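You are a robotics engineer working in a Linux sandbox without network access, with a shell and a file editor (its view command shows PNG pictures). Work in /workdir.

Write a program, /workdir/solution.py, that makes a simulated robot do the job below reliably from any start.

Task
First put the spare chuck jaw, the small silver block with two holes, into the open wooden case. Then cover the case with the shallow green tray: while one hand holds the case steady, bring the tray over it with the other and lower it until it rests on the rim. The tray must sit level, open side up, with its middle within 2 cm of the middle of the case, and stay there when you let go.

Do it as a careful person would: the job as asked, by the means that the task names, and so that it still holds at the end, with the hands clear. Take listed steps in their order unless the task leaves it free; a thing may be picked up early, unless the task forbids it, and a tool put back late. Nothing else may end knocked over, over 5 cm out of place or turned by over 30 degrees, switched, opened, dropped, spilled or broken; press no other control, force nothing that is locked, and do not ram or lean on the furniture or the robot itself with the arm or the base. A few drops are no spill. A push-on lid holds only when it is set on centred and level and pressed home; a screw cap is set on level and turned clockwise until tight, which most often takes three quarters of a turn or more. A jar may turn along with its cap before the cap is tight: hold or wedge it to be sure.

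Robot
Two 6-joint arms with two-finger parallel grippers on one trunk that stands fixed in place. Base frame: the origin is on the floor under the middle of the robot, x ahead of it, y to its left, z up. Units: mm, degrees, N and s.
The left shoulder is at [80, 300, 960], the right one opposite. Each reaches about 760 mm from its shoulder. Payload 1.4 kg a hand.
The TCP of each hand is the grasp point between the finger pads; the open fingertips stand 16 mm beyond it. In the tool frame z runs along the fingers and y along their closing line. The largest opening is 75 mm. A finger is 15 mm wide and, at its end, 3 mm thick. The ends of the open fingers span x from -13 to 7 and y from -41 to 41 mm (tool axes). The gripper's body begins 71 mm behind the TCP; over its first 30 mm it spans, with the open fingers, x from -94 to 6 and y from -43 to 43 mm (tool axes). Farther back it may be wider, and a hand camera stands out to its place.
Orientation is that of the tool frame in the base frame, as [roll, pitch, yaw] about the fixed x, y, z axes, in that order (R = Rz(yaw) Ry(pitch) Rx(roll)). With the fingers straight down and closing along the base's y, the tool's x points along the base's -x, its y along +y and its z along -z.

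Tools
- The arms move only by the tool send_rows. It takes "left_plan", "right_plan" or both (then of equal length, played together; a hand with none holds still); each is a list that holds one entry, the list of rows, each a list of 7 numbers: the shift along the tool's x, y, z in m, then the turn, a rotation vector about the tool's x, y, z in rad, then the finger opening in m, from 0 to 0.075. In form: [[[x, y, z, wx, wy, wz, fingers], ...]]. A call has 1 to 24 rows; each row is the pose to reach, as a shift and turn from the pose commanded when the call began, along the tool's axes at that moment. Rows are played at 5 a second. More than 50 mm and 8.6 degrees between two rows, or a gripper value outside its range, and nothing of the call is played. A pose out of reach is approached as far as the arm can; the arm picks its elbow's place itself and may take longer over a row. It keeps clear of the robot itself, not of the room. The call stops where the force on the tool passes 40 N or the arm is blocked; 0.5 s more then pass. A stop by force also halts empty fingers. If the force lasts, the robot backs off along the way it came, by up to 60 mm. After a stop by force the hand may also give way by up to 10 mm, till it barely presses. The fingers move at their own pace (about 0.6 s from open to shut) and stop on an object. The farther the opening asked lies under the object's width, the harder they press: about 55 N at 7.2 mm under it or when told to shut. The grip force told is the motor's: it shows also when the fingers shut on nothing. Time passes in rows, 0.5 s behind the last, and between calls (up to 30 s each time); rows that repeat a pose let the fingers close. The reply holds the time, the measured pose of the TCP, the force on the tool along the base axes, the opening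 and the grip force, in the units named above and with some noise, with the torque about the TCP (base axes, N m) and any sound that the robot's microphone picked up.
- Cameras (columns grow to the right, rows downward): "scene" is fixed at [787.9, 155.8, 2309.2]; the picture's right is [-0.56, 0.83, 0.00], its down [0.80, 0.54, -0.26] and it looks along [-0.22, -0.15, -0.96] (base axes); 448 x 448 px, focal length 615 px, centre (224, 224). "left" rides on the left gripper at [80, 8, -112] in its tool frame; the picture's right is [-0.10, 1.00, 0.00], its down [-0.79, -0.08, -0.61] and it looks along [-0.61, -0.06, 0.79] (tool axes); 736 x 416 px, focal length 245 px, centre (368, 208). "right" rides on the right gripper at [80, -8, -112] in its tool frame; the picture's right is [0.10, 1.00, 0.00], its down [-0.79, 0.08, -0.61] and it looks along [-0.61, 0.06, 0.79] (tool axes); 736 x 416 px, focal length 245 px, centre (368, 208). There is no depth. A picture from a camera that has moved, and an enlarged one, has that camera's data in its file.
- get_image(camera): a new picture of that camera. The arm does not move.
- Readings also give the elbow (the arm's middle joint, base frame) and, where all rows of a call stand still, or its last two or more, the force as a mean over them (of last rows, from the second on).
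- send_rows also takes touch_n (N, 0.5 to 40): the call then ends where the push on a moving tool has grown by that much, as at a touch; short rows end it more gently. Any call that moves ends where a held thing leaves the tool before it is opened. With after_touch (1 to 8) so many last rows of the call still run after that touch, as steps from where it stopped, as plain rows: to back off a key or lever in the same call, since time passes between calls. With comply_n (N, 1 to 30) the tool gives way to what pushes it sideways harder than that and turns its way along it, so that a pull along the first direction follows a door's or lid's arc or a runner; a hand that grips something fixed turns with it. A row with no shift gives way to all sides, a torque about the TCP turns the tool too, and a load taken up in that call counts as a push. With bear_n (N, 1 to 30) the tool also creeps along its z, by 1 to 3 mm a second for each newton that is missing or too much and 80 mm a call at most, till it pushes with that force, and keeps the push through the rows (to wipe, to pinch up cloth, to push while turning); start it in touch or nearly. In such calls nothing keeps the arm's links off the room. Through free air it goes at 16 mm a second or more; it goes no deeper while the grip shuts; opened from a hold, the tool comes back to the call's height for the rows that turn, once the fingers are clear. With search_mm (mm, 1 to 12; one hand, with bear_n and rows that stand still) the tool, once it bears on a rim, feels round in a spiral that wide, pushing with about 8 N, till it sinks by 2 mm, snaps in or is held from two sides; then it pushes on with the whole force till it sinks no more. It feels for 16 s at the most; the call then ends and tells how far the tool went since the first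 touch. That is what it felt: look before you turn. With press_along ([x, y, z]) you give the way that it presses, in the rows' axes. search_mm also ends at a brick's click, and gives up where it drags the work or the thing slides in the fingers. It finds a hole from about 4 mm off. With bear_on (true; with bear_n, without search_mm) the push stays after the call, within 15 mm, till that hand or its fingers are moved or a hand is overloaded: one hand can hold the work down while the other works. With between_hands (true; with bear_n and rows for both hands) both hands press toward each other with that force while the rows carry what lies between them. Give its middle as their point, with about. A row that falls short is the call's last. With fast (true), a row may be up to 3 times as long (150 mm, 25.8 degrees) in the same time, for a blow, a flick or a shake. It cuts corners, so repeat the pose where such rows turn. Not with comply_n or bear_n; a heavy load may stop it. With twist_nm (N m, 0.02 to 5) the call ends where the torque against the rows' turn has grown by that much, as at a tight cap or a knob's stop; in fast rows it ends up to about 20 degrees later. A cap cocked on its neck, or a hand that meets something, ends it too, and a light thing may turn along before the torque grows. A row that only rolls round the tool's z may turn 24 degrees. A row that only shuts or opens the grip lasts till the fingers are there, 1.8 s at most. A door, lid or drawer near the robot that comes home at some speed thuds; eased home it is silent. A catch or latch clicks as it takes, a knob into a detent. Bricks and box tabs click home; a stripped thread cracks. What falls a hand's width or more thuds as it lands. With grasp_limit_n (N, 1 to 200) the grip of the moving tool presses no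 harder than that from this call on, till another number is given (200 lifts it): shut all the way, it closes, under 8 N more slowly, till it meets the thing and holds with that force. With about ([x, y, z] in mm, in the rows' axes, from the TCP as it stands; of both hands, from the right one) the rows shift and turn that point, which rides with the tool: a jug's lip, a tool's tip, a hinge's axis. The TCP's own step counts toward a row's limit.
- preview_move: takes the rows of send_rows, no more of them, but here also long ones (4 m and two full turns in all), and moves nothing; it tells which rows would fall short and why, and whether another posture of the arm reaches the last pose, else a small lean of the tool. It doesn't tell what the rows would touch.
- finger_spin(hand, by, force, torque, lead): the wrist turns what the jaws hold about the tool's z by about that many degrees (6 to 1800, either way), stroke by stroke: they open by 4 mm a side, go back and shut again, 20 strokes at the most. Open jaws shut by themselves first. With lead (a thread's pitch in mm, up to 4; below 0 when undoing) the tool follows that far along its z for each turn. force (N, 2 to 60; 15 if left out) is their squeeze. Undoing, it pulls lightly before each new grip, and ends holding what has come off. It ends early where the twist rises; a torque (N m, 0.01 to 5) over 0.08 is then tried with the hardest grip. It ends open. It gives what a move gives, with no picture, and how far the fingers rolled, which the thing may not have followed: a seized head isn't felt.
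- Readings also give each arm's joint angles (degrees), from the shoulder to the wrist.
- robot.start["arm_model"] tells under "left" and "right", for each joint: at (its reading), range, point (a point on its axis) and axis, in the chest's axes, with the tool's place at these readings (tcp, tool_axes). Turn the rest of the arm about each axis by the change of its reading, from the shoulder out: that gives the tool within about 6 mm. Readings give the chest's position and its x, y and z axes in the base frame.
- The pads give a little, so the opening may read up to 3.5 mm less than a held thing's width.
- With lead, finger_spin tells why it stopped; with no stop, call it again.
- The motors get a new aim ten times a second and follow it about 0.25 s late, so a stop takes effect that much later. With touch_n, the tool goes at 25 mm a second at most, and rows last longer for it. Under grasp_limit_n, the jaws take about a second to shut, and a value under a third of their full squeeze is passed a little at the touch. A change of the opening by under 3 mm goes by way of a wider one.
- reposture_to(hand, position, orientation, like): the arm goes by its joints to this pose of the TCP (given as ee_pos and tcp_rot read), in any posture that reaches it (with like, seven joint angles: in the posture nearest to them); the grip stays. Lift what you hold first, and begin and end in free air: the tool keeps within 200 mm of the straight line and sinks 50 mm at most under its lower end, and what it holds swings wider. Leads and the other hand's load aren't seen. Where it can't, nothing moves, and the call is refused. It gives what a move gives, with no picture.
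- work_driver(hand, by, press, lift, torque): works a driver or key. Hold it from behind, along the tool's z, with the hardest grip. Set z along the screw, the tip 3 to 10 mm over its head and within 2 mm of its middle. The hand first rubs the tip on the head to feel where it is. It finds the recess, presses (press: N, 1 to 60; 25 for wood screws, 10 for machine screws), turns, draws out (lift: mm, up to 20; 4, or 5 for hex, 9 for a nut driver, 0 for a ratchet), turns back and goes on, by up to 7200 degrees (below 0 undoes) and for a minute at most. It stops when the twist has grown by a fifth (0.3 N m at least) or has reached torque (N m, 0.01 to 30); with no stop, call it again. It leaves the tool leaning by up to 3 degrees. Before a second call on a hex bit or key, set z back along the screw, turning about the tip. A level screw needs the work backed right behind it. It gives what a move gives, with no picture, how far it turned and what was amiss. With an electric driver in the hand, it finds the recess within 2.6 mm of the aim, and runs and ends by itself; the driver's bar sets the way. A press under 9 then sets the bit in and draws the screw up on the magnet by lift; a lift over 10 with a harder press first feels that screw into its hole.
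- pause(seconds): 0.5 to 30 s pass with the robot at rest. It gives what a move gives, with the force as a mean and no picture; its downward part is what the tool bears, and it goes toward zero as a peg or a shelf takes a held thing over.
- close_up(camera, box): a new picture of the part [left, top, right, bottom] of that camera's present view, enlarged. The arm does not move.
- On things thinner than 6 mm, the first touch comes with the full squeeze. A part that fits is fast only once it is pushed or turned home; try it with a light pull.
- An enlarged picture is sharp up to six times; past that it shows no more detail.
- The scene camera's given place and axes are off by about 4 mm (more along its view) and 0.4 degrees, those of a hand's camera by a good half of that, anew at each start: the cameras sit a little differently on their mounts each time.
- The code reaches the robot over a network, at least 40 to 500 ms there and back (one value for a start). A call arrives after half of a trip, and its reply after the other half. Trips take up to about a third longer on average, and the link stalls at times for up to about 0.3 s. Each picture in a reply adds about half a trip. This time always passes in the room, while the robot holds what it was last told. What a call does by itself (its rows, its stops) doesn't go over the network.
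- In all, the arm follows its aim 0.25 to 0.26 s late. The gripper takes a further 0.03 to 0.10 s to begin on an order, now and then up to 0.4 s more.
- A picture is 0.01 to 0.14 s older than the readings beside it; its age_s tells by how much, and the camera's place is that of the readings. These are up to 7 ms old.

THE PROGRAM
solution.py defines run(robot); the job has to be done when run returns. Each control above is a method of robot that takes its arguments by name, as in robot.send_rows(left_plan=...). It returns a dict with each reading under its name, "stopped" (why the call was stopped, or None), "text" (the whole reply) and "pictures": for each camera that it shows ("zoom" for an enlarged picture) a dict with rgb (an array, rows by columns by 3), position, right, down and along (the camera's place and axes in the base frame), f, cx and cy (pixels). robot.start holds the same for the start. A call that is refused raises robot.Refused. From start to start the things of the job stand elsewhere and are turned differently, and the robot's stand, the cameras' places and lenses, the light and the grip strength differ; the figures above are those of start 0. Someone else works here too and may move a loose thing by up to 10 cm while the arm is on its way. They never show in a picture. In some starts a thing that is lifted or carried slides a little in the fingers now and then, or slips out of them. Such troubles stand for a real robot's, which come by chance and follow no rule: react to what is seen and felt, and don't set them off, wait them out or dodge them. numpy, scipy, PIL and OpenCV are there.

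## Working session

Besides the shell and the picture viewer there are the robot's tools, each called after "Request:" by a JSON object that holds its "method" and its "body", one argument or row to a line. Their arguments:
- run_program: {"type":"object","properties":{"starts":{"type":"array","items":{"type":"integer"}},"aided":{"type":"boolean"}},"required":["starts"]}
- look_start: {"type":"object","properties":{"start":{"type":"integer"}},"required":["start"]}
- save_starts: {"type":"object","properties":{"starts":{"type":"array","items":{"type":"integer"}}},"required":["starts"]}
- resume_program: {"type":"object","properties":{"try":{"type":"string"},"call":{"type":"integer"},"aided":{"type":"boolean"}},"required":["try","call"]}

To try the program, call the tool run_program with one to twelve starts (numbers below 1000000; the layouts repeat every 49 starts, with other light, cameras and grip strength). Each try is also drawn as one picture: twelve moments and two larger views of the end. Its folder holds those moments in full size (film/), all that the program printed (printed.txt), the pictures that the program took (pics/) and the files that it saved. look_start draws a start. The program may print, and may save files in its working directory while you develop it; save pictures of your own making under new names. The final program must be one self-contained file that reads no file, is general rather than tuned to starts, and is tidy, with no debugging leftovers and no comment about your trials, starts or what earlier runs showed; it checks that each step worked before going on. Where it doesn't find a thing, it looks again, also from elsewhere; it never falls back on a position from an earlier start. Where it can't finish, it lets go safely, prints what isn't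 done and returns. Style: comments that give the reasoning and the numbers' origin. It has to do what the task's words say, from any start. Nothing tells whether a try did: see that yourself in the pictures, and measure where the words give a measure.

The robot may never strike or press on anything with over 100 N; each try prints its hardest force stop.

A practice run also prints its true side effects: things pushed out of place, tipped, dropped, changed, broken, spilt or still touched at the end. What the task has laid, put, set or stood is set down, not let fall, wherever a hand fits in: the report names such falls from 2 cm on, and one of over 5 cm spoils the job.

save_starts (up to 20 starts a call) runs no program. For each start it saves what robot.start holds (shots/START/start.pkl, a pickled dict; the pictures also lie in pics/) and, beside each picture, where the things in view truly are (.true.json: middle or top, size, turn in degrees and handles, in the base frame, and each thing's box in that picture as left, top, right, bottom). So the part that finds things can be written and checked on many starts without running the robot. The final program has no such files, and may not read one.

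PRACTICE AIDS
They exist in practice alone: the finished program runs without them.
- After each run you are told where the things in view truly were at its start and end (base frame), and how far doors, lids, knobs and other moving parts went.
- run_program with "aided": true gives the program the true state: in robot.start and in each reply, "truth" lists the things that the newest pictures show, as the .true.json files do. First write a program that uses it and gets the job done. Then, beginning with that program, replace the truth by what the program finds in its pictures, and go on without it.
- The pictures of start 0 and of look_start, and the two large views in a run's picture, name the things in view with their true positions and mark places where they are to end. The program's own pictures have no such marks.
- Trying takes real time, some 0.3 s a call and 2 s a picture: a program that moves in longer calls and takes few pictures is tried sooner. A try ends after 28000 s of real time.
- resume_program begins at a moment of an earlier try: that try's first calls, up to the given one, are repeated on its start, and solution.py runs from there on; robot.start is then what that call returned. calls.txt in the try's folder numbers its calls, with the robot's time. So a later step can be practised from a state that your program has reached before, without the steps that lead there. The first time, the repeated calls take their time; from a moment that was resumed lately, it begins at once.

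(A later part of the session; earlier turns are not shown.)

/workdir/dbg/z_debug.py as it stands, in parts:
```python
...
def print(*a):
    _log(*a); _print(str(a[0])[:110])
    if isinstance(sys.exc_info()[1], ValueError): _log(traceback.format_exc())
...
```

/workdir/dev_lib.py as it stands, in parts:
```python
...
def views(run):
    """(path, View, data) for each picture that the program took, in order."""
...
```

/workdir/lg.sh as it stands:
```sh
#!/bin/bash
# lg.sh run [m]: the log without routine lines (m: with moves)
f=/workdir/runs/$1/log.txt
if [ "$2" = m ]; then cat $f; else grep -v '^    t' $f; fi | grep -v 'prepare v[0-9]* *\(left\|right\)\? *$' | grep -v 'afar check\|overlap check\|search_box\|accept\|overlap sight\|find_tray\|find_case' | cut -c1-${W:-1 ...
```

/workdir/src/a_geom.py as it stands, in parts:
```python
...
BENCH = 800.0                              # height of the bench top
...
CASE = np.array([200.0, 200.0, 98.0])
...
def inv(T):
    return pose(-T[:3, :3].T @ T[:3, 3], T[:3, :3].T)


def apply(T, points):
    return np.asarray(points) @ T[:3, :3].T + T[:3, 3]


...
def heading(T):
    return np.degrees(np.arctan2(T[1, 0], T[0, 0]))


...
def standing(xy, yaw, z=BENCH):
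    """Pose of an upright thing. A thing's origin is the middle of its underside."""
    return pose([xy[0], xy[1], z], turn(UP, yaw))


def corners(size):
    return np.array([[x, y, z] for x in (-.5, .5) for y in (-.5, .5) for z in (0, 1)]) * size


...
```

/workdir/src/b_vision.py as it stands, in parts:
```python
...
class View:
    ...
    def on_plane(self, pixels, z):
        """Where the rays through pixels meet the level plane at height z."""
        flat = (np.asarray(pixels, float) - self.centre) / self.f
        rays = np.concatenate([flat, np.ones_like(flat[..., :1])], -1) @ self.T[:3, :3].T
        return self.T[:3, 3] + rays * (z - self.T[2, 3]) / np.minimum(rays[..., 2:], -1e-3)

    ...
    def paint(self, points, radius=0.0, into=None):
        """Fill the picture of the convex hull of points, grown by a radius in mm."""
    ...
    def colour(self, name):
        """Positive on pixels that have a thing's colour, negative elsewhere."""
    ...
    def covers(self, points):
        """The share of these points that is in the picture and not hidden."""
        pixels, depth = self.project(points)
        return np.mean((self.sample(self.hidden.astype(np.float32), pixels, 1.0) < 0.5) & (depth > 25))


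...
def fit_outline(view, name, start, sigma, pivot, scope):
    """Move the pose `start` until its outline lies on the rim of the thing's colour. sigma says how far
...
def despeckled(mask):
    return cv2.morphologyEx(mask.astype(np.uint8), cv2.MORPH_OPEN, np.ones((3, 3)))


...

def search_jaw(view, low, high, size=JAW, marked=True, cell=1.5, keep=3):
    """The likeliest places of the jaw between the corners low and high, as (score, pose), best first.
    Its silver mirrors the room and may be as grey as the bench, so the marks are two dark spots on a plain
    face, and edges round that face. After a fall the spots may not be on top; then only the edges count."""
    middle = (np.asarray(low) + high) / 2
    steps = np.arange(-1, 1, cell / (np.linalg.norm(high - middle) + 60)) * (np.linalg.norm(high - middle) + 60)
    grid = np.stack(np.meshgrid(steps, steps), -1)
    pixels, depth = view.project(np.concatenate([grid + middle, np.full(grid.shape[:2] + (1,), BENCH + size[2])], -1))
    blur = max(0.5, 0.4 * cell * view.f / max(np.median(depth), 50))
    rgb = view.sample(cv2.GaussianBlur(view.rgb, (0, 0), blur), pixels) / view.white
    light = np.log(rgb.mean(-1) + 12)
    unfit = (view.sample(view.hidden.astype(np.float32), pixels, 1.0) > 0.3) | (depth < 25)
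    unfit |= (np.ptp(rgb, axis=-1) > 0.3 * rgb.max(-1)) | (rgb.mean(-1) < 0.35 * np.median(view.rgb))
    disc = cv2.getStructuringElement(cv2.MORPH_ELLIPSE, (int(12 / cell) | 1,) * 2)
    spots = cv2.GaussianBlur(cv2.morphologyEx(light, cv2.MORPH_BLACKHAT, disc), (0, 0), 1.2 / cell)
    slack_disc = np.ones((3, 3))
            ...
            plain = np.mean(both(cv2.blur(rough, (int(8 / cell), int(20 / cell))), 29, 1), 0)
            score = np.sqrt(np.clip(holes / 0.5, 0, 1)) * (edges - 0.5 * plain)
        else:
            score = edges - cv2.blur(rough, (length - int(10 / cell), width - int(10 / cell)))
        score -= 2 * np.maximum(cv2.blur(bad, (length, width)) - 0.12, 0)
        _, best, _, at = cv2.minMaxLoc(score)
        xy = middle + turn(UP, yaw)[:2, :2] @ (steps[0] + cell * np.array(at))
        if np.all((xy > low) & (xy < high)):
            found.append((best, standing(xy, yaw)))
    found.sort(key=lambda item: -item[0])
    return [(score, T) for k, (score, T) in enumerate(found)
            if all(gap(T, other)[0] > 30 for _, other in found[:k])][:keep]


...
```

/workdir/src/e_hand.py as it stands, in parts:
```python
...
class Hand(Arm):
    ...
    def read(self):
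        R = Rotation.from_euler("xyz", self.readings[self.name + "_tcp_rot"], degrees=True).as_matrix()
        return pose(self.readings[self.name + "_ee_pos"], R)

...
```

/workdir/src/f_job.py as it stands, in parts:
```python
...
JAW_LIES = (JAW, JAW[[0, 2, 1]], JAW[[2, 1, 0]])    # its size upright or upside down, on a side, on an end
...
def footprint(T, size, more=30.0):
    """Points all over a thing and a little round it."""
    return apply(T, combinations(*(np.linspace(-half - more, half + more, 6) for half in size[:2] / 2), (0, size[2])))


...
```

Request:
{"method": "run_program", "body": {
  "starts": [24,36,26,27,32,33,35,38],
  "aided": true
}}

```text
start 24: the program ran to its end; ended at 312 s after 208 calls; force stops 0; side effects: none; picture: runs/017_start24/film.png
truly, at the start (base frame, mm): soft chuck jaw middle [506.0, -286.0, 820.0], turned 42.0 degrees; small wooden case middle [398.0, -111.0, 849.0], turned -173.0 degrees; finished parts tray middle [350.0, 239.0, 822.0], turned -90.0 degrees; gauge slide middle [588.0, 105.0, 845.0], slid to 0.0 (shut 0.0, open 56.0); parts scale tare button middle [564.0, 555.0, 819.0], slid to -0.0 (shut 0.0, open 2.0); chip brush middle [745.0, 380.0, 808.0], turned -92.0 degrees; parts scale middle [650.0, 610.0, 809.0], turned -90.0 degrees
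truly, at the end (base frame, mm): small wooden case middle [397.0, -114.0, 849.0], turned -172.0 degrees; finished parts tray middle [394.0, -108.0, 920.0], turned -24.0 degrees; chip conveyor key middle [228.0, -709.0, 1073.0], slid to -0.0 (shut 0.0, open 3.0); lamp key middle [251.0, -709.0, 1073.0], slid to -0.0 (shut 0.0, open 3.0); home key middle [205.0, -709.0, 1073.0], slid to -0.0 (shut 0.0, open 3.0); coolant key middle [273.0, -709.0, 1073.0], slid to -0.0 (shut 0.0, open 3.0); feed dial middle [152.0, -703.0, 1065.0], turned to 60.0 degrees (shut -60.0, open 60.0); door key middle [296.0, -709.0, 1073.0], slid to -0.0 (shut 0.0, open 3.0); panel key on its tie wire middle [210.0, -718.0, 1119.0], turned to 0.0 degrees (shut 0.0, open 6.0); mode switch middle [97.0, -704.0, 1065.0], turned to 40.0 degrees (shut -40.0, open 40.0); counter zero key middle [204.0, -727.0, 1166.0], slid to -0.0 (shut 0.0, open 3.0); spindle jog key middle [172.0, -727.0, 1166.0], slid to -0.0 (shut 0.0, open 3.0); reset key middle [140.0, -727.0, 1166.0], slid to -0.0 (shut 0.0, open 3.0)
truly, parts that move: gauge slide slides from 0 (shut) to 56 (open) mm: 0 at the start, 0 to 0 on the way, 0 at the end; parts scale tare button slides from 0 (shut) to 2 (open) mm: -0 at the start, -0 to -0 on the way, -0 at the end; deburrer switch turns from -40 (shut) to 40 (open) degrees: -40 at the start, -40 to -40 on the way, -40 at the end; deburring cone turns from 0 (shut) to 360 (open) degrees: 0 at the start, 0 to 0 on the way, 0 at the end; chip conveyor key slides from 0 (shut) to 3 (open) mm: -0 at the start, -0 to -0 on the way, -0 at the end; door key slides from 0 (shut) to 3 (open) mm: -0 at the start, -0 to -0 on the way, -0 at the end; feed dial turns from -60 (shut) to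 60 (open) degrees: 60 at the start, 60 to 60 on the way, 60 at the end; chuck key slides from 0 (shut) to 3 (open) mm: -0 at the start, -0 to -0 on the way, -0 at the end
Setback: the tray has slid in the fingers.
Setback: the tray has slid in the fingers.
Done: the jaw is in the case and the tray rests on the rim, 7 mm from the middle.

start 36: the program ran to its end; ended at 200 s after 124 calls; force stops 0; side effects: soft jaw was dropped, not set down; soft chuck jaw was let fall 12 cm into its place; picture: runs/017_start36/film.png
truly, at the start (base frame, mm): soft chuck jaw middle [428.0, 11.0, 820.0], turned 13.0 degrees; small wooden case middle [540.0, 152.0, 849.0], turned -180.0 degrees; finished parts tray middle [537.0, 531.0, 822.0], turned -90.0 degrees; deburrer switch middle [648.0, -190.0, 842.0], turned to -40.0 degrees (shut -40.0, open 40.0); gauge slide middle [688.0, 105.0, 845.0], slid to 0.0 (shut 0.0, open 56.0); deburring cone middle [740.0, -190.0, 918.0], turned to 0.0 degrees (shut 0.0, open 360.0); parts scale tare button middle [664.0, 555.0, 819.0], slid to -0.0 (shut 0.0, open 2.0); sponge middle [830.0, 192.0, 816.0]
truly, at the end (base frame, mm): soft chuck jaw middle [515.0, 187.0, 826.0], turned -68.0 degrees; small wooden case middle [539.0, 156.0, 849.0], turned 180.0 degrees; finished parts tray middle [546.0, 155.0, 920.0], turned 150.0 degrees; deburrer switch middle [648.0, -190.0, 842.0], turned to -40.0 degrees (shut -40.0, open 40.0)
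truly, parts that move: deburrer switch turns from -40 (shut) to 40 (open) degrees: -40 at the start, -40 to -40 on the way, -40 at the end; gauge slide slides from 0 (shut) to 56 (open) mm: 0 at the start, 0 to 0 on the way, 0 at the end; deburring cone turns from 0 (shut) to 360 (open) degrees: 0 at the start, 0 to 0 on the way, 0 at the end; parts scale tare button slides from 0 (shut) to 2 (open) mm: -0 at the start, -0 to -0 on the way, -0 at the end; home key slides from 0 (shut) to 3 (open) mm: -0 at the start, -0 to -0 on the way, -0 at the end; chip conveyor key slides from 0 (shut) to 3 (open) mm: -0 at the start, -0 to -0 on the way, -0 at the end; lamp key slides from 0 (shut) to 3 (open) mm: -0 at the start, -0 to -0 on the way, -0 at the end; coolant key slides from 0 (shut) to 3 (open) mm: -0 at the start, -0 to -0 on the way, -0 at the end
Setback: the jaw has slipped out of the left hand.
Setback: the tray has been moved.
Done: the jaw is in the case and the tray rests on the rim, 5 mm from the middle.

start 26: the program ran to its end; ended at 230 s after 140 calls; force stops 0; side effects: none; picture: runs/017_start26/film.png
truly, at the start (base frame, mm): soft chuck jaw middle [375.0, -123.0, 820.0], turned -38.0 degrees; small wooden case middle [448.0, 82.0, 849.0], turned 168.0 degrees; finished parts tray middle [489.0, 417.0, 822.0], turned -90.0 degrees; deburrer switch middle [598.0, -190.0, 842.0], turned to -40.0 degrees (shut -40.0, open 40.0); gauge slide middle [638.0, 105.0, 845.0], slid to 0.0 (shut 0.0, open 56.0); deburring cone middle [690.0, -190.0, 918.0], turned to 0.0 degrees (shut 0.0, open 360.0); parts scale tare button middle [614.0, 555.0, 819.0], slid to -0.0 (shut 0.0, open 2.0); chip brush middle [795.0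, 380.0, 808.0], turned -92.0 degrees; sponge middle [780.0, 113.0, 816.0]; parts scale middle [700.0, 610.0, 809.0], turned -90.0 degrees
truly, at the end (base frame, mm): small wooden case middle [455.0, 22.0, 849.0], turned 167.0 degrees; finished parts tray middle [460.0, 18.0, 920.0], turned 136.0 degrees; lamp key middle [301.0, -709.0, 1073.0], slid to -0.0 (shut 0.0, open 3.0); chip conveyor key middle [278.0, -709.0, 1073.0], slid to -0.0 (shut 0.0, open 3.0); coolant key middle [323.0, -709.0, 1073.0], slid to -0.0 (shut 0.0, open 3.0); door key middle [346.0, -709.0, 1073.0], slid to -0.0 (shut 0.0, open 3.0); chuck key middle [369.0, -709.0, 1073.0], slid to -0.0 (shut 0.0, open 3.0); drives on key middle [408.0, -711.0, 1065.0], slid to -0.0 (shut 0.0, open 3.0); way oil key middle [424.0, -730.0, 1176.0], slid to -0.0 (shut 0.0, open 3.0); deburrer switch middle [598.0, -190.0, 842.0], turned to -40.0 degrees (shut -40.0, open 40.0)
truly, parts that move: deburrer switch turns from -40 (shut) to 40 (open) degrees: -40 at the start, -40 to -40 on the way, -40 at the end; gauge slide slides from 0 (shut) to 56 (open) mm: 0 at the start, 0 to 0 on the way, 0 at the end; deburring cone turns from 0 (shut) to 360 (open) degrees: 0 at the start, 0 to 0 on the way, 0 at the end; parts scale tare button slides from 0 (shut) to 2 (open) mm: -0 at the start, -0 to -0 on the way, -0 at the end; coolant key slides from 0 (shut) to 3 (open) mm: -0 at the start, -0 to -0 on the way, -0 at the end; door key slides from 0 (shut) to 3 (open) mm: -0 at the start, -0 to -0 on the way, -0 at the end; feed dial turns from -60 (shut) to 60 (open) degrees: 60 at the start, 60 to 60 on the way, 60 at the end; chuck key slides from 0 (shut) to 3 (open) mm: -0 at the start, -0 to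 -0 on the way, -0 at the end
Setback: the case has been moved.
Setback: the jaw has slipped out of the right hand.
Done: the jaw is in the case and the tray rests on the rim, 4 mm from the middle.

start 27: the program ran to its end; ended at 178 s after 116 calls; force stops 0; side effects: none; picture: runs/017_start27/film.png
truly, at the start (base frame, mm): soft chuck jaw middle [449.0, -209.0, 820.0], turned 163.0 degrees; small wooden case middle [459.0, 10.0, 849.0], turned -61.0 degrees; finished parts tray middle [422.0, 342.0, 822.0], turned -90.0 degrees; deburrer switch middle [598.0, -140.0, 842.0], turned to -40.0 degrees (shut -40.0, open 40.0); gauge slide middle [638.0, 155.0, 845.0], slid to 0.0 (shut 0.0, open 56.0); deburring cone middle [690.0, -140.0, 918.0], turned to 0.0 degrees (shut 0.0, open 360.0); parts scale tare button middle [614.0, 605.0, 819.0], slid to -0.0 (shut 0.0, open 2.0); chip brush middle [795.0, 430.0, 808.0], turned -92.0 degrees
truly, at the end (base frame, mm): soft chuck jaw middle [446.0, 2.0, 830.0], turned -151.0 degrees; small wooden case middle [459.0, 10.0, 849.0], turned -61.0 degrees; finished parts tray middle [457.0, 9.0, 920.0], turned 176.0 degrees; lamp key middle [301.0, -659.0, 1073.0], slid to -0.0 (shut 0.0, open 3.0); chip conveyor key middle [278.0, -659.0, 1073.0], slid to -0.0 (shut 0.0, open 3.0); coolant key middle [323.0, -659.0, 1073.0], slid to -0.0 (shut 0.0, open 3.0); door key middle [346.0, -659.0, 1073.0], slid to -0.0 (shut 0.0, open 3.0); chuck key middle [369.0, -659.0, 1073.0], slid to -0.0 (shut 0.0, open 3.0); drives on key middle [408.0, -661.0, 1065.0], slid to -0.0 (shut 0.0, open 3.0); way oil key middle [424.0, -680.0, 1176.0], slid to -0.0 (shut 0.0, open 3.0); deburrer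 switch middle [598.0, -140.0, 842.0], turned to -40.0 degrees (shut -40.0, open 40.0)
truly, parts that move: deburrer switch turns from -40 (shut) to 40 (open) degrees: -40 at the start, -40 to -40 on the way, -40 at the end; gauge slide slides from 0 (shut) to 56 (open) mm: 0 at the start, 0 to 0 on the way, 0 at the end; deburring cone turns from 0 (shut) to 360 (open) degrees: 0 at the start, 0 to 0 on the way, 0 at the end; parts scale tare button slides from 0 (shut) to 2 (open) mm: -0 at the start, -0 to -0 on the way, -0 at the end; door key slides from 0 (shut) to 3 (open) mm: -0 at the start, -0 to -0 on the way, -0 at the end; feed dial turns from -60 (shut) to 60 (open) degrees: 60 at the start, 60 to 60 on the way, 60 at the end; chuck key slides from 0 (shut) to 3 (open) mm: -0 at the start, -0 to -0 on the way, -0 at the end; panel key on its tie wire turns from 0 (shut) to 6 (open) degrees: 0 at the start, 0 to 0 on the way, 0 at the end
Setback: the right hand does not see the jaw where it was.
Done: the jaw is in the case and the tray rests on the rim, 3 mm from the middle.

start 32: the program ran to its end; ended at 222 s after 153 calls; force stops 0; side effects: none; picture: runs/017_start32/film.png
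truly, at the start (base frame, mm): soft chuck jaw middle [414.0, -247.0, 820.0], turned -99.0 degrees; small wooden case middle [462.0, 21.0, 849.0], turned 54.0 degrees; finished parts tray middle [413.0, 372.0, 822.0], turned -90.0 degrees; deburrer switch middle [598.0, -140.0, 842.0], turned to -40.0 degrees (shut -40.0, open 40.0); gauge slide middle [638.0, 155.0, 845.0], slid to 0.0 (shut 0.0, open 56.0); deburring cone middle [690.0, -140.0, 918.0], turned to 0.0 degrees (shut 0.0, open 360.0); parts scale tare button middle [614.0, 605.0, 819.0], slid to -0.0 (shut 0.0, open 2.0); coolant key middle [323.0, -659.0, 1073.0], slid to -0.0 (shut 0.0, open 3.0); lamp key middle [301.0, -659.0, 1073.0], slid to -0.0 (shut 0.0, open 3.0); chip brush middle [795.0, 430.0, 808.0], turned -92.0 degrees
truly, at the end (base frame, mm): small wooden case middle [462.0, 21.0, 849.0], turned 54.0 degrees; finished parts tray middle [457.0, 20.0, 920.0], turned -159.0 degrees; deburrer switch middle [598.0, -140.0, 842.0], turned to -40.0 degrees (shut -40.0, open 40.0); gauge slide middle [638.0, 155.0, 845.0], slid to 0.0 (shut 0.0, open 56.0); deburring cone middle [690.0, -140.0, 918.0], turned to 0.0 degrees (shut 0.0, open 360.0)
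truly, parts that move: deburrer switch turns from -40 (shut) to 40 (open) degrees: -40 at the start, -40 to -40 on the way, -40 at the end; gauge slide slides from 0 (shut) to 56 (open) mm: 0 at the start, 0 to 0 on the way, 0 at the end; deburring cone turns from 0 (shut) to 360 (open) degrees: 0 at the start, 0 to 0 on the way, 0 at the end; parts scale tare button slides from 0 (shut) to 2 (open) mm: -0 at the start, -0 to -0 on the way, -0 at the end; coolant key slides from 0 (shut) to 3 (open) mm: -0 at the start, -0 to -0 on the way, -0 at the end; lamp key slides from 0 (shut) to 3 (open) mm: -0 at the start, -0 to -0 on the way, -0 at the end
Setback: the jaw has slipped out of the right hand.
Setback: the jaw has slipped out of the right hand.
Done: the jaw is in the case and the tray rests on the rim, 5 mm from the middle.

start 33: the program ran to its end; ended at 177 s after 111 calls; force stops 0; side effects: none; picture: runs/017_start33/film.png
truly, at the start (base frame, mm): soft chuck jaw middle [410.0, -66.0, 820.0], turned -48.0 degrees; small wooden case middle [446.0, 152.0, 849.0], turned 99.0 degrees; finished parts tray middle [469.0, 470.0, 822.0], turned -90.0 degrees; deburrer switch middle [598.0, -240.0, 842.0], turned to -40.0 degrees (shut -40.0, open 40.0); deburring cone middle [690.0, -240.0, 918.0], turned to 0.0 degrees (shut 0.0, open 360.0); parts scale tare button middle [614.0, 505.0, 819.0], slid to -0.0 (shut 0.0, open 2.0); gauge slide middle [638.0, 55.0, 845.0], slid to 0.0 (shut 0.0, open 56.0); chip brush middle [795.0, 330.0, 808.0], turned -92.0 degrees; parts scale middle [700.0, 560.0, 809.0], turned -90.0 degrees; sponge middle [780.0, 130.0, 816.0]
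truly, at the end (base frame, mm): small wooden case middle [446.0, 153.0, 849.0], turned 99.0 degrees; finished parts tray middle [448.0, 152.0, 920.0], turned 157.0 degrees; lamp key middle [301.0, -759.0, 1073.0], slid to -0.0 (shut 0.0, open 3.0); coolant key middle [323.0, -759.0, 1073.0], slid to -0.0 (shut 0.0, open 3.0); door key middle [346.0, -759.0, 1073.0], slid to -0.0 (shut 0.0, open 3.0); chuck key middle [369.0, -759.0, 1073.0], slid to -0.0 (shut 0.0, open 3.0); deburrer switch middle [598.0, -240.0, 842.0], turned to -40.0 degrees (shut -40.0, open 40.0); drives on key middle [408.0, -761.0, 1065.0], slid to -0.0 (shut 0.0, open 3.0); way oil key middle [424.0, -780.0, 1176.0], slid to -0.0 (shut 0.0, open 3.0); deburring cone middle [690.0, -240.0, 918.0], turned to 0.0 degrees (shut 0.0, open 360.0)
truly, parts that move: deburrer switch turns from -40 (shut) to 40 (open) degrees: -40 at the start, -40 to -40 on the way, -40 at the end; deburring cone turns from 0 (shut) to 360 (open) degrees: 0 at the start, 0 to 0 on the way, 0 at the end; parts scale tare button slides from 0 (shut) to 2 (open) mm: -0 at the start, -0 to -0 on the way, -0 at the end; gauge slide slides from 0 (shut) to 56 (open) mm: 0 at the start, 0 to 0 on the way, 0 at the end; feed dial turns from -60 (shut) to 60 (open) degrees: 60 at the start, 60 to 60 on the way, 60 at the end; home key slides from 0 (shut) to 3 (open) mm: -0 at the start, -0 to -0 on the way, -0 at the end; chip conveyor key slides from 0 (shut) to 3 (open) mm: -0 at the start, -0 to -0 on the way, -0 at the end; lamp key slides from 0 (shut) to 3 (open) mm: -0 at the start, -0 to -0 on the way, -0 at the end
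Done: the jaw is in the case and the tray rests on the rim, 1 mm from the middle.

start 35: the program ran to its end; ended at 168 s after 111 calls; force stops 0; side effects: none; picture: runs/017_start35/film.png
truly, at the start (base frame, mm): soft chuck jaw middle [520.0, -221.0, 820.0], turned 154.0 degrees; small wooden case middle [446.0, 77.0, 849.0], turned 90.0 degrees; finished parts tray middle [497.0, 383.0, 822.0], turned -90.0 degrees; deburrer switch middle [598.0, -140.0, 842.0], turned to -40.0 degrees (shut -40.0, open 40.0); gauge slide middle [638.0, 155.0, 845.0], slid to 0.0 (shut 0.0, open 56.0); deburring cone middle [690.0, -140.0, 918.0], turned to 0.0 degrees (shut 0.0, open 360.0); parts scale tare button middle [614.0, 605.0, 819.0], slid to -0.0 (shut 0.0, open 2.0); chip brush middle [795.0, 430.0, 808.0], turned -92.0 degrees; sponge middle [780.0, 130.0, 816.0]
truly, at the end (base frame, mm): small wooden case middle [446.0, 77.0, 849.0], turned 90.0 degrees; finished parts tray middle [447.0, 78.0, 920.0], turned 146.0 degrees; lamp key middle [301.0, -659.0, 1073.0], slid to -0.0 (shut 0.0, open 3.0); coolant key middle [323.0, -659.0, 1073.0], slid to -0.0 (shut 0.0, open 3.0); chip conveyor key middle [278.0, -659.0, 1073.0], slid to -0.0 (shut 0.0, open 3.0); door key middle [346.0, -659.0, 1073.0], slid to -0.0 (shut 0.0, open 3.0); chuck key middle [369.0, -659.0, 1073.0], slid to -0.0 (shut 0.0, open 3.0); drives on key middle [408.0, -661.0, 1065.0], slid to -0.0 (shut 0.0, open 3.0); way oil key middle [424.0, -680.0, 1176.0], slid to -0.0 (shut 0.0, open 3.0); deburrer switch middle [598.0, -140.0, 842.0], turned to -40.0 degrees (shut -40.0, open 40.0)
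truly, parts that move: deburrer switch turns from -40 (shut) to 40 (open) degrees: -40 at the start, -40 to -40 on the way, -40 at the end; gauge slide slides from 0 (shut) to 56 (open) mm: 0 at the start, 0 to 0 on the way, 0 at the end; deburring cone turns from 0 (shut) to 360 (open) degrees: 0 at the start, 0 to 0 on the way, 0 at the end; parts scale tare button slides from 0 (shut) to 2 (open) mm: -0 at the start, -0 to -0 on the way, -0 at the end; door key slides from 0 (shut) to 3 (open) mm: -0 at the start, -0 to -0 on the way, -0 at the end; chuck key slides from 0 (shut) to 3 (open) mm: -0 at the start, -0 to -0 on the way, -0 at the end; feed dial turns from -60 (shut) to 60 (open) degrees: 60 at the start, 60 to 60 on the way, 60 at the end; drives on key slides from 0 (shut) to 3 (open) mm: -0 at the start, -0 to -0 on the way, -0 at the end
Done: the jaw is in the case and the tray rests on the rim, 2 mm from the middle.

start 38: the program ran to its end; ended at 155 s after 112 calls; force stops 0; side effects: none; picture: runs/017_start38/film.png
truly, at the start (base frame, mm): soft chuck jaw middle [460.0, -83.0, 820.0], turned 91.0 degrees; small wooden case middle [402.0, 166.0, 849.0], turned 80.0 degrees; finished parts tray middle [384.0, 532.0, 822.0], turned -90.0 degrees; deburrer switch middle [598.0, -140.0, 842.0], turned to -40.0 degrees (shut -40.0, open 40.0); parts scale tare button middle [614.0, 605.0, 819.0], slid to -0.0 (shut 0.0, open 2.0); deburring cone middle [690.0, -140.0, 918.0], turned to 0.0 degrees (shut 0.0, open 360.0); gauge slide middle [638.0, 155.0, 845.0], slid to 0.0 (shut 0.0, open 56.0); parts scale middle [700.0, 660.0, 809.0], turned -90.0 degrees; chip brush middle [795.0, 430.0, 808.0], turned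 -92.0 degrees; sponge middle [780.0, 242.0, 816.0]
truly, at the end (base frame, mm): small wooden case middle [402.0, 166.0, 849.0], turned 80.0 degrees; finished parts tray middle [402.0, 164.0, 920.0], turned -134.0 degrees; chip conveyor key middle [278.0, -659.0, 1073.0], slid to -0.0 (shut 0.0, open 3.0); lamp key middle [301.0, -659.0, 1073.0], slid to -0.0 (shut 0.0, open 3.0); coolant key middle [323.0, -659.0, 1073.0], slid to -0.0 (shut 0.0, open 3.0); door key middle [346.0, -659.0, 1073.0], slid to -0.0 (shut 0.0, open 3.0); chuck key middle [369.0, -659.0, 1073.0], slid to -0.0 (shut 0.0, open 3.0); drives on key middle [408.0, -661.0, 1065.0], slid to -0.0 (shut 0.0, open 3.0); way oil key middle [424.0, -680.0, 1176.0], slid to -0.0 (shut 0.0, open 3.0); deburrer switch middle [598.0, -140.0, 842.0], turned to -40.0 degrees (shut -40.0, open 40.0)
truly, parts that move: deburrer switch turns from -40 (shut) to 40 (open) degrees: -40 at the start, -40 to -40 on the way, -40 at the end; parts scale tare button slides from 0 (shut) to 2 (open) mm: -0 at the start, -0 to -0 on the way, -0 at the end; deburring cone turns from 0 (shut) to 360 (open) degrees: 0 at the start, 0 to 0 on the way, 0 at the end; gauge slide slides from 0 (shut) to 56 (open) mm: 0 at the start, 0 to 0 on the way, 0 at the end; mode switch turns from -40 (shut) to 40 (open) degrees: 40 at the start, 40 to 40 on the way, 40 at the end; spindle jog key slides from 0 (shut) to 3 (open) mm: -0 at the start, -0 to -0 on the way, -0 at the end; reset key slides from 0 (shut) to 3 (open) mm: -0 at the start, -0 to -0 on the way, -0 at the end; cycle start key slides from 0 (shut) to 3 (open) mm: -0 at the start, -0 to -0 on the way, -0 at the end
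Done: the jaw is in the case and the tray rests on the rim, 2 mm from the middle.
```

```bash
cd /workdir && for s in 36 26 32; do echo == $s; W=150 ./lg.sh 017_start$s m | grep -B7 -A1 'slipped out' ; done; ./lg.sh 017_start36 | head -24
```

```text
== 36
    t37.5 l n3 T at [402.   4. 823.] err [ 2. -2.  3. -0. -0. -0.] F [-3.  3.  0.] w 66.0  
    t38.6 l n2  at [405.   1. 825.] err [-0.  1.  1. -0. -0.  0.] F [-3.  4.  1.] w 66.0  
    t40.0 l n1  at [405.   0. 826.] err [-1.  1. -0.  0.  0.  0.] F [-1.  2.  1.] w 31.7  
    t41.5 l n4  at [401.   6. 856.] err [ 5. -5. 15. -1. -2. -0.] F [0. 1. 0.] w 31.5  
  plan_jaw_place 1.10 [538. 150. 810.] -0
    t43.7 l n7  at [401.   5. 954.] err [-0.  1.  1. -0. -0.  0.] F [-2.  2. -5.] w 31.2  
    t47.8 l n12  at [ 515.  151. 1017.] err [-1.  1. -7.  1.  1. -0.] F [ 1.  0. -0.] w 0.0  (left hand): the held thing left the tool; the commanded 
Setback: the jaw has slipped out of the left hand.
    t48.9 l n1  at [ 515.  150. 1017.] err [ 0.  0. -0.  0. -0.  0.] F [-1.  0. -1.] w 14.1  
== 26
    t50.9 r n4 T at [ 357. -128.  868.] err [ 2. -0.  1.  0. -0. -0.] F [-1.  1.  2.] w 66.0  
    t52.5 r n4 T at [ 365. -127.  859.] err [-1. -0. -1.  0.  0.  0.] F [-1.  0.  2.] w 66.0  
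    t54.1 r n4 T at [ 370. -128.  849.] err [-1.  0. -1. -0.  0.  0.] F [2. 2. 2.] w 66.0  
    t55.7 r n4 T at [ 372. -128.  835.] err [ 2.  1.  2.  0. -1. -0.] F [-3.  0.  2.] w 66.0  
    t56.8 r n2  at [ 375. -127.  834.] err [ 1. -0.  0.  0. -0. -0.] F [-2. -0.  0.] w 66.0  
    t58.5 r n1  at [ 378. -126.  834.] err [-3. -1. -0. -0.  0.  0.] F [-0. -0.  1.] w 31.7  
    t61.0 r n4  at [ 373. -130.  872.] err [ 4.  3.  7.  1. -1. -0.] F [-0.  1.  1.] w 0.0 (right hand): the held thing left the tool; the commanded p
Setback: the jaw has slipped out of the right hand.
    t62.2 r n1  at [ 373. -130.  872.] err [ 0. -0.  0. -0. -0.  0.] F [0. 0. 1.] w 14.0  
== 32
    t27.0 r n4 T at [ 411. -264.  864.] err [-1.  3. -1.  0.  0. -0.] F [ 0. -0.  1.] w 58.0  
    t28.5 r n4 T at [ 409. -258.  852.] err [ 2.  0.  2.  0. -0. -0.] F [-5. -1. -0.] w 58.0  
    t30.1 r n4 T at [ 413. -252.  843.] err [-2. -1. -2. -0.  0.  0.] F [0. 1. 2.] w 58.0  
    t31.6 r n4 T at [ 412. -250.  831.] err [ 0.  1.  1. -0.  0. -0.] F [ 1. -1.  2.] w 58.0  
    t32.9 r n3 T at [ 411. -246.  824.] err [ 2. -1.  2. -0. -1. -0.] F [-4. -1.  1.] w 58.0  
    t34.2 r n1  at [ 412. -246.  824.] err [-1.  0. -0.  0.  0. -0.] F [-4. -1.  1.] w 31.7  
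    t35.8 r n4  at [ 407. -247.  861.] err [ 5.  0.  8.  0. -2. -0.] F [-1. -1. -1.] w 2.1  
Setback: the jaw has slipped out of the right hand.
    t36.9 r n1  at [ 407. -247.  861.] err [-0.  0. -0. -0. -0. -0.] F [ 1.  1. -2.] w 16.0  
--
    t65.1 r n4 T at [ 402. -248.  843.] err [-0. -0. -1. -0. -0.  0.] F [ 0. -1.  2.] w 58.6  
    t66.6 r n4 T at [ 403. -245.  831.] err [-0. -0.  0. -0.  0.  0.] F [-0. -1.  3.] w 58.6  
    t68.0 r n3 T at [ 402. -242.  825.] err [ 1. -1.  1.  0. -0.  0.] F [-0. -1.  1.] w 58.6  
    t69.6 r n1  at [ 402. -242.  825.] err [-0.  0.  0.  0. -0. -0.] F [-3. -1.  0.] w 31.7  
    t71.1 r n4  at [ 393. -244.  856.] err [ 9.  1. 14.  0. -3. -0.] F [-1. -1. -5.] w 31.7  
  plan_jaw_place 1.09 [449.   8. 810.] 54
    t73.4 r n7  at [ 396. -244.  950.] err [-3.  0.  4. -0.  1. -0.] F [0. 1. 1.] w 0.0 (right hand): the held thing left the tool; the commanded pose
Setback: the jaw has slipped out of the right hand.
    t74.5 r n1  at [ 397. -244.  950.] err [-0. -0. -0.  0.  0. -0.] F [2. 0. 2.] w 14.1  
  cross left slack 22
  cross right slack 22
  search_jaw [78. 32. 40.] True 0.67 [426.   9. 800.] 15; 0.26 [681. 226. 800.] 90; 0.14 [ 664. -151.  800.] 130 cpu 1.5
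  search_jaw [78. 32. 40.] True 0.80 [427.  10. 800.] 15
  survey case [538. 150. 800.] -0 | tray [534. 527. 800.] 90 | jaw [427.  10. 800.] 15 in False cpu 2.6
  plan_jaw 0.80 left lean 28 skew [-0. 12.] x -22 op 66.0 spot None cpu 2.7
  cross left slack 29
  fit_outline case share 0.94 seen 676 diff [  7.2 -17.5   4.4  -3.3  -2.8   0.4] tilt 4.3
  learn left [ 0.3  9.  -2.6  3.1  2.5 -0.7]
  plan_jaw 0.80 left lean 28 skew [-0. 12.] x -22 op 66.0 spot None cpu 2.4
  cross left slack 19
  fit_jaw 0.72 diff [-2.4 -5.2 -0.9 -1.5]
  learn left [ 2.9 12.7 -2.6  3.1  1.6 -1. ]
  plan_jaw_place 1.10 [538. 150. 810.] -0
Setback: the jaw has slipped out of the left hand.
  cross left slack 24
  foreign_area 2954
  survey case [537. 154. 800.] -0 | tray [534. 527. 800.] 90 in True
  plan_cover 0.79 lean 35 at [ 0.  82.5] goal [537. 154. 898.] -35 hold True
  cross right slack 40
  fit_outline case share 0.95 seen 748 diff [ 0.   8.5 10.8  1.5 -0.8  0.2] tilt 1.7
  learn right [ 2.3 -2.9 -7.4 -1.4  0.7 -0.2]
  cross left slack 19
  fit_outline case share 0.97 seen 600 diff [ 4.6  8.2 -0.2  0.6 -1.6 -0.3] tilt 1.7
```

View /workdir/runs/017_start36/film.png

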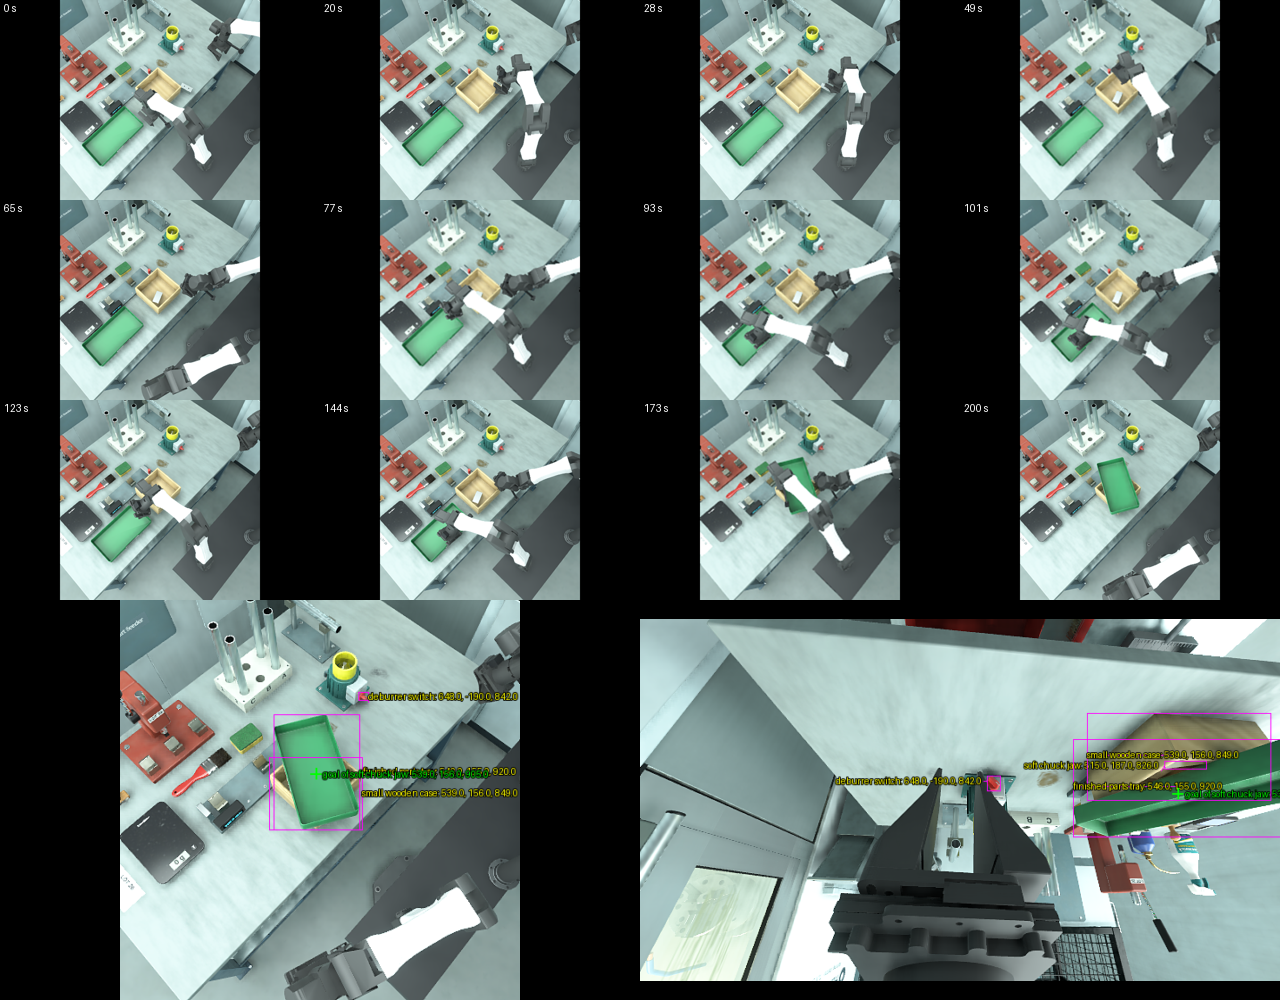

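```bash
cd /workdir && python3 - <<'E'
def sub(f,a,b):
    s=open(f).read(); assert s.count(a)==1,(f,a[:60],s.count(a)); open(f,'w').write(s.replace(a,b))
B='src/b_vision.py'
sub(B,"marked=True, cell=1.5, keep=3):","marked=True, cell=1.5, floor=BENCH):")
sub(B,"(1,), BENCH + size[2])], -1))","(1,), floor + size[2])], -1))")
sub(B,"found.append((best, standing(xy, yaw)))","found.append((best, standing(xy, yaw, floor)))")
sub(B,"[:keep]","[:3]")
E
cat > dev_x4.py <<'E'
from dev_lib import *
ims=[];n=0
def patch_rect(view,case):
    inside = view.paint(apply(case, corners(CASE - [26, 26, 0])[1::2])) > 0
    wood = view.colour("case") > 0
    light = view.rgb.mean(-1)
    mask = inside & ~wood & (view.hidden == 0) & (light > 0.45 * np.median(light[inside & wood]))
    _,lab,stats,_=cv2.connectedComponentsWithStats(despeckled(mask))
    if len(stats)<2: return None
    px=np.argwhere(lab==1+stats[1:,4].argmax())[:,::-1]+0.5
    (x,y),(a,b),yaw=cv2.minAreaRect(view.on_plane(px,846)[:,:2].astype(np.float32))
    return x,y,max(a,b),min(a,b),yaw+90*(b>a)
for run in sorted(glob.glob('runs/01[57]_*')):
    got=0
    for k,(p,v,d) in enumerate(views(run)):
        if 'scene' in p or 'case' not in d['at'] or any(h[2] for h in d['hands'].values()): continue
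        tr=[t for t in d['truth'] or [] if 'jaw' in t['name']]; tc=[t for t in d['truth'] or [] if 'wooden case' in t['name']]
        case=d['at']['case']
        if not tr or not tc or not 824<tr[0]['centre'][2]<832 or v.covers(footprint(case,CASE,0))<0.9: continue
        if any('parts tray' in t['name'] and t['centre'][2]>900 for t in d['truth']): continue
        t=tr[0]; got+=1
        if got>1 and t['centre'][2]>828: continue
        if got>3: continue
        if d['own']: 
            f=fit_outline(v,'case',case,[15]*3+[5]*3,d['hands'][d['own']][0][:3,3],56); v.T=case@inv(f.T)@v.T
        true=np.array(t['centre'][:2])-tc[0]['centre'][:2]+case[:2,3]
        r=patch_rect(v,case)
        v.hidden=v.hidden|(1-v.paint(apply(case,corners(CASE-[20,20,0])[1::2])))
        o=f"{run[5:]} {k+1} {d['own']} z{t['centre'][2]:.0f} "
        dy=lambda a:(a-t['yaw']+90)%180-90
        for size in JAW_LIES:
            s=search_jaw(v,case[:2,3]-90,case[:2,3]+90,size,False,floor=810)
            o+=f"| {s[0][0]:.2f} {s[0][1][:2,3]-true} {dy(heading(s[0][1])):.0f} " if s else '| - '
        if r: o+=f"|| {np.array(r[:2])-true} {r[2]:.0f}x{r[3]:.0f} {dy(r[4]):.0f}"
        print(o)
E
python3 dev_x4.py
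```

```text
015_start15 18 right z830 | -1.44 [ 21.3 -62.8] 85 | - | - 
015_start17 18 right z830 | - | - | - 
015_start18 24 right z830 | - | -1.59 [27.  31.4] 50 | - 
015_start20 16 left z830 | 0.40 [0.4 1. ] 2 | 0.31 [-0.8 -9.8] 2 | 0.22 [ 3.  32.1] 2 || [ 0.2 -2.9] 78x32 -0
015_start22 18 right z830 | -1.59 [-29.8 -51.3] 53 | - | - 
015_start24 20 left z830 | 0.49 [-1.   0.5] -1 | 0.42 [ 5.7 -6.4] -1 | 0.27 [-43.  33.] -1 || [ 1.9 -2.4] 79x33 0
015_start25 28 right z826 | -1.54 [-71.9 -21.8] 45 | -1.58 [-63.4 -17.5] 45 | - 
015_start34 27 right z830 | - | - | - 
015_start36 14 right z830 | 0.06 [ 0.2 -0.8] 1 | -0.17 [13.7  3.7] 1 | -0.23 [-57.4 -24.9] 6 || [4.9 1.3] 35x28 -0
015_start58 19 right z830 | - | - | - 
017_start24 14 left z830 | 0.56 [-1.1  2.2] -2 | 0.44 [ 5.3 -5. ] -2 | 0.21 [-27.5  48.5] 3 || [2.2 1.2] 71x32 -1
017_start26 30 right z830 | - | - | - 
017_start27 24 right z830 | -1.39 [ 56.2 -60.3] 2 | - | - 
017_start32 33 right z830 | - | - | - || [377.1 393.1] 59x10 3
017_start33 14 right z830 | 0.52 [-0.2 -0.1] 1 | 0.30 [9.7 4.7] 1 | -0.15 [-65.5 -26.8] 1 || [7.4 2.8] 79x27 -1
017_start35 14 left z830 | 0.65 [0.2 1.2] 0 | 0.54 [ 4.7 -4.8] 0 | 0.46 [-29.8  28.2] 0 || [ 0.8 -1.6] 78x32 0
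017_start36 12 right z826 | -1.35 [ -49.3 -108.1] 73 | -1.37 [ -37.4 -107. ] 73 | -1.50 [112.1  14.9] -72 
017_start36 18 right z826 | - | - | - 
017_start36 28 right z826 | - | -1.51 [ 88.5 -74.6] -7 | - 
017_start38 14 right z830 | -0.23 [-0.3  4.5] 0 | -0.32 [-0.1 19.5] 0 | -0.11 [ -9.2 -54.3] -5 || [-1.1 22.6] 44x32 -0
```

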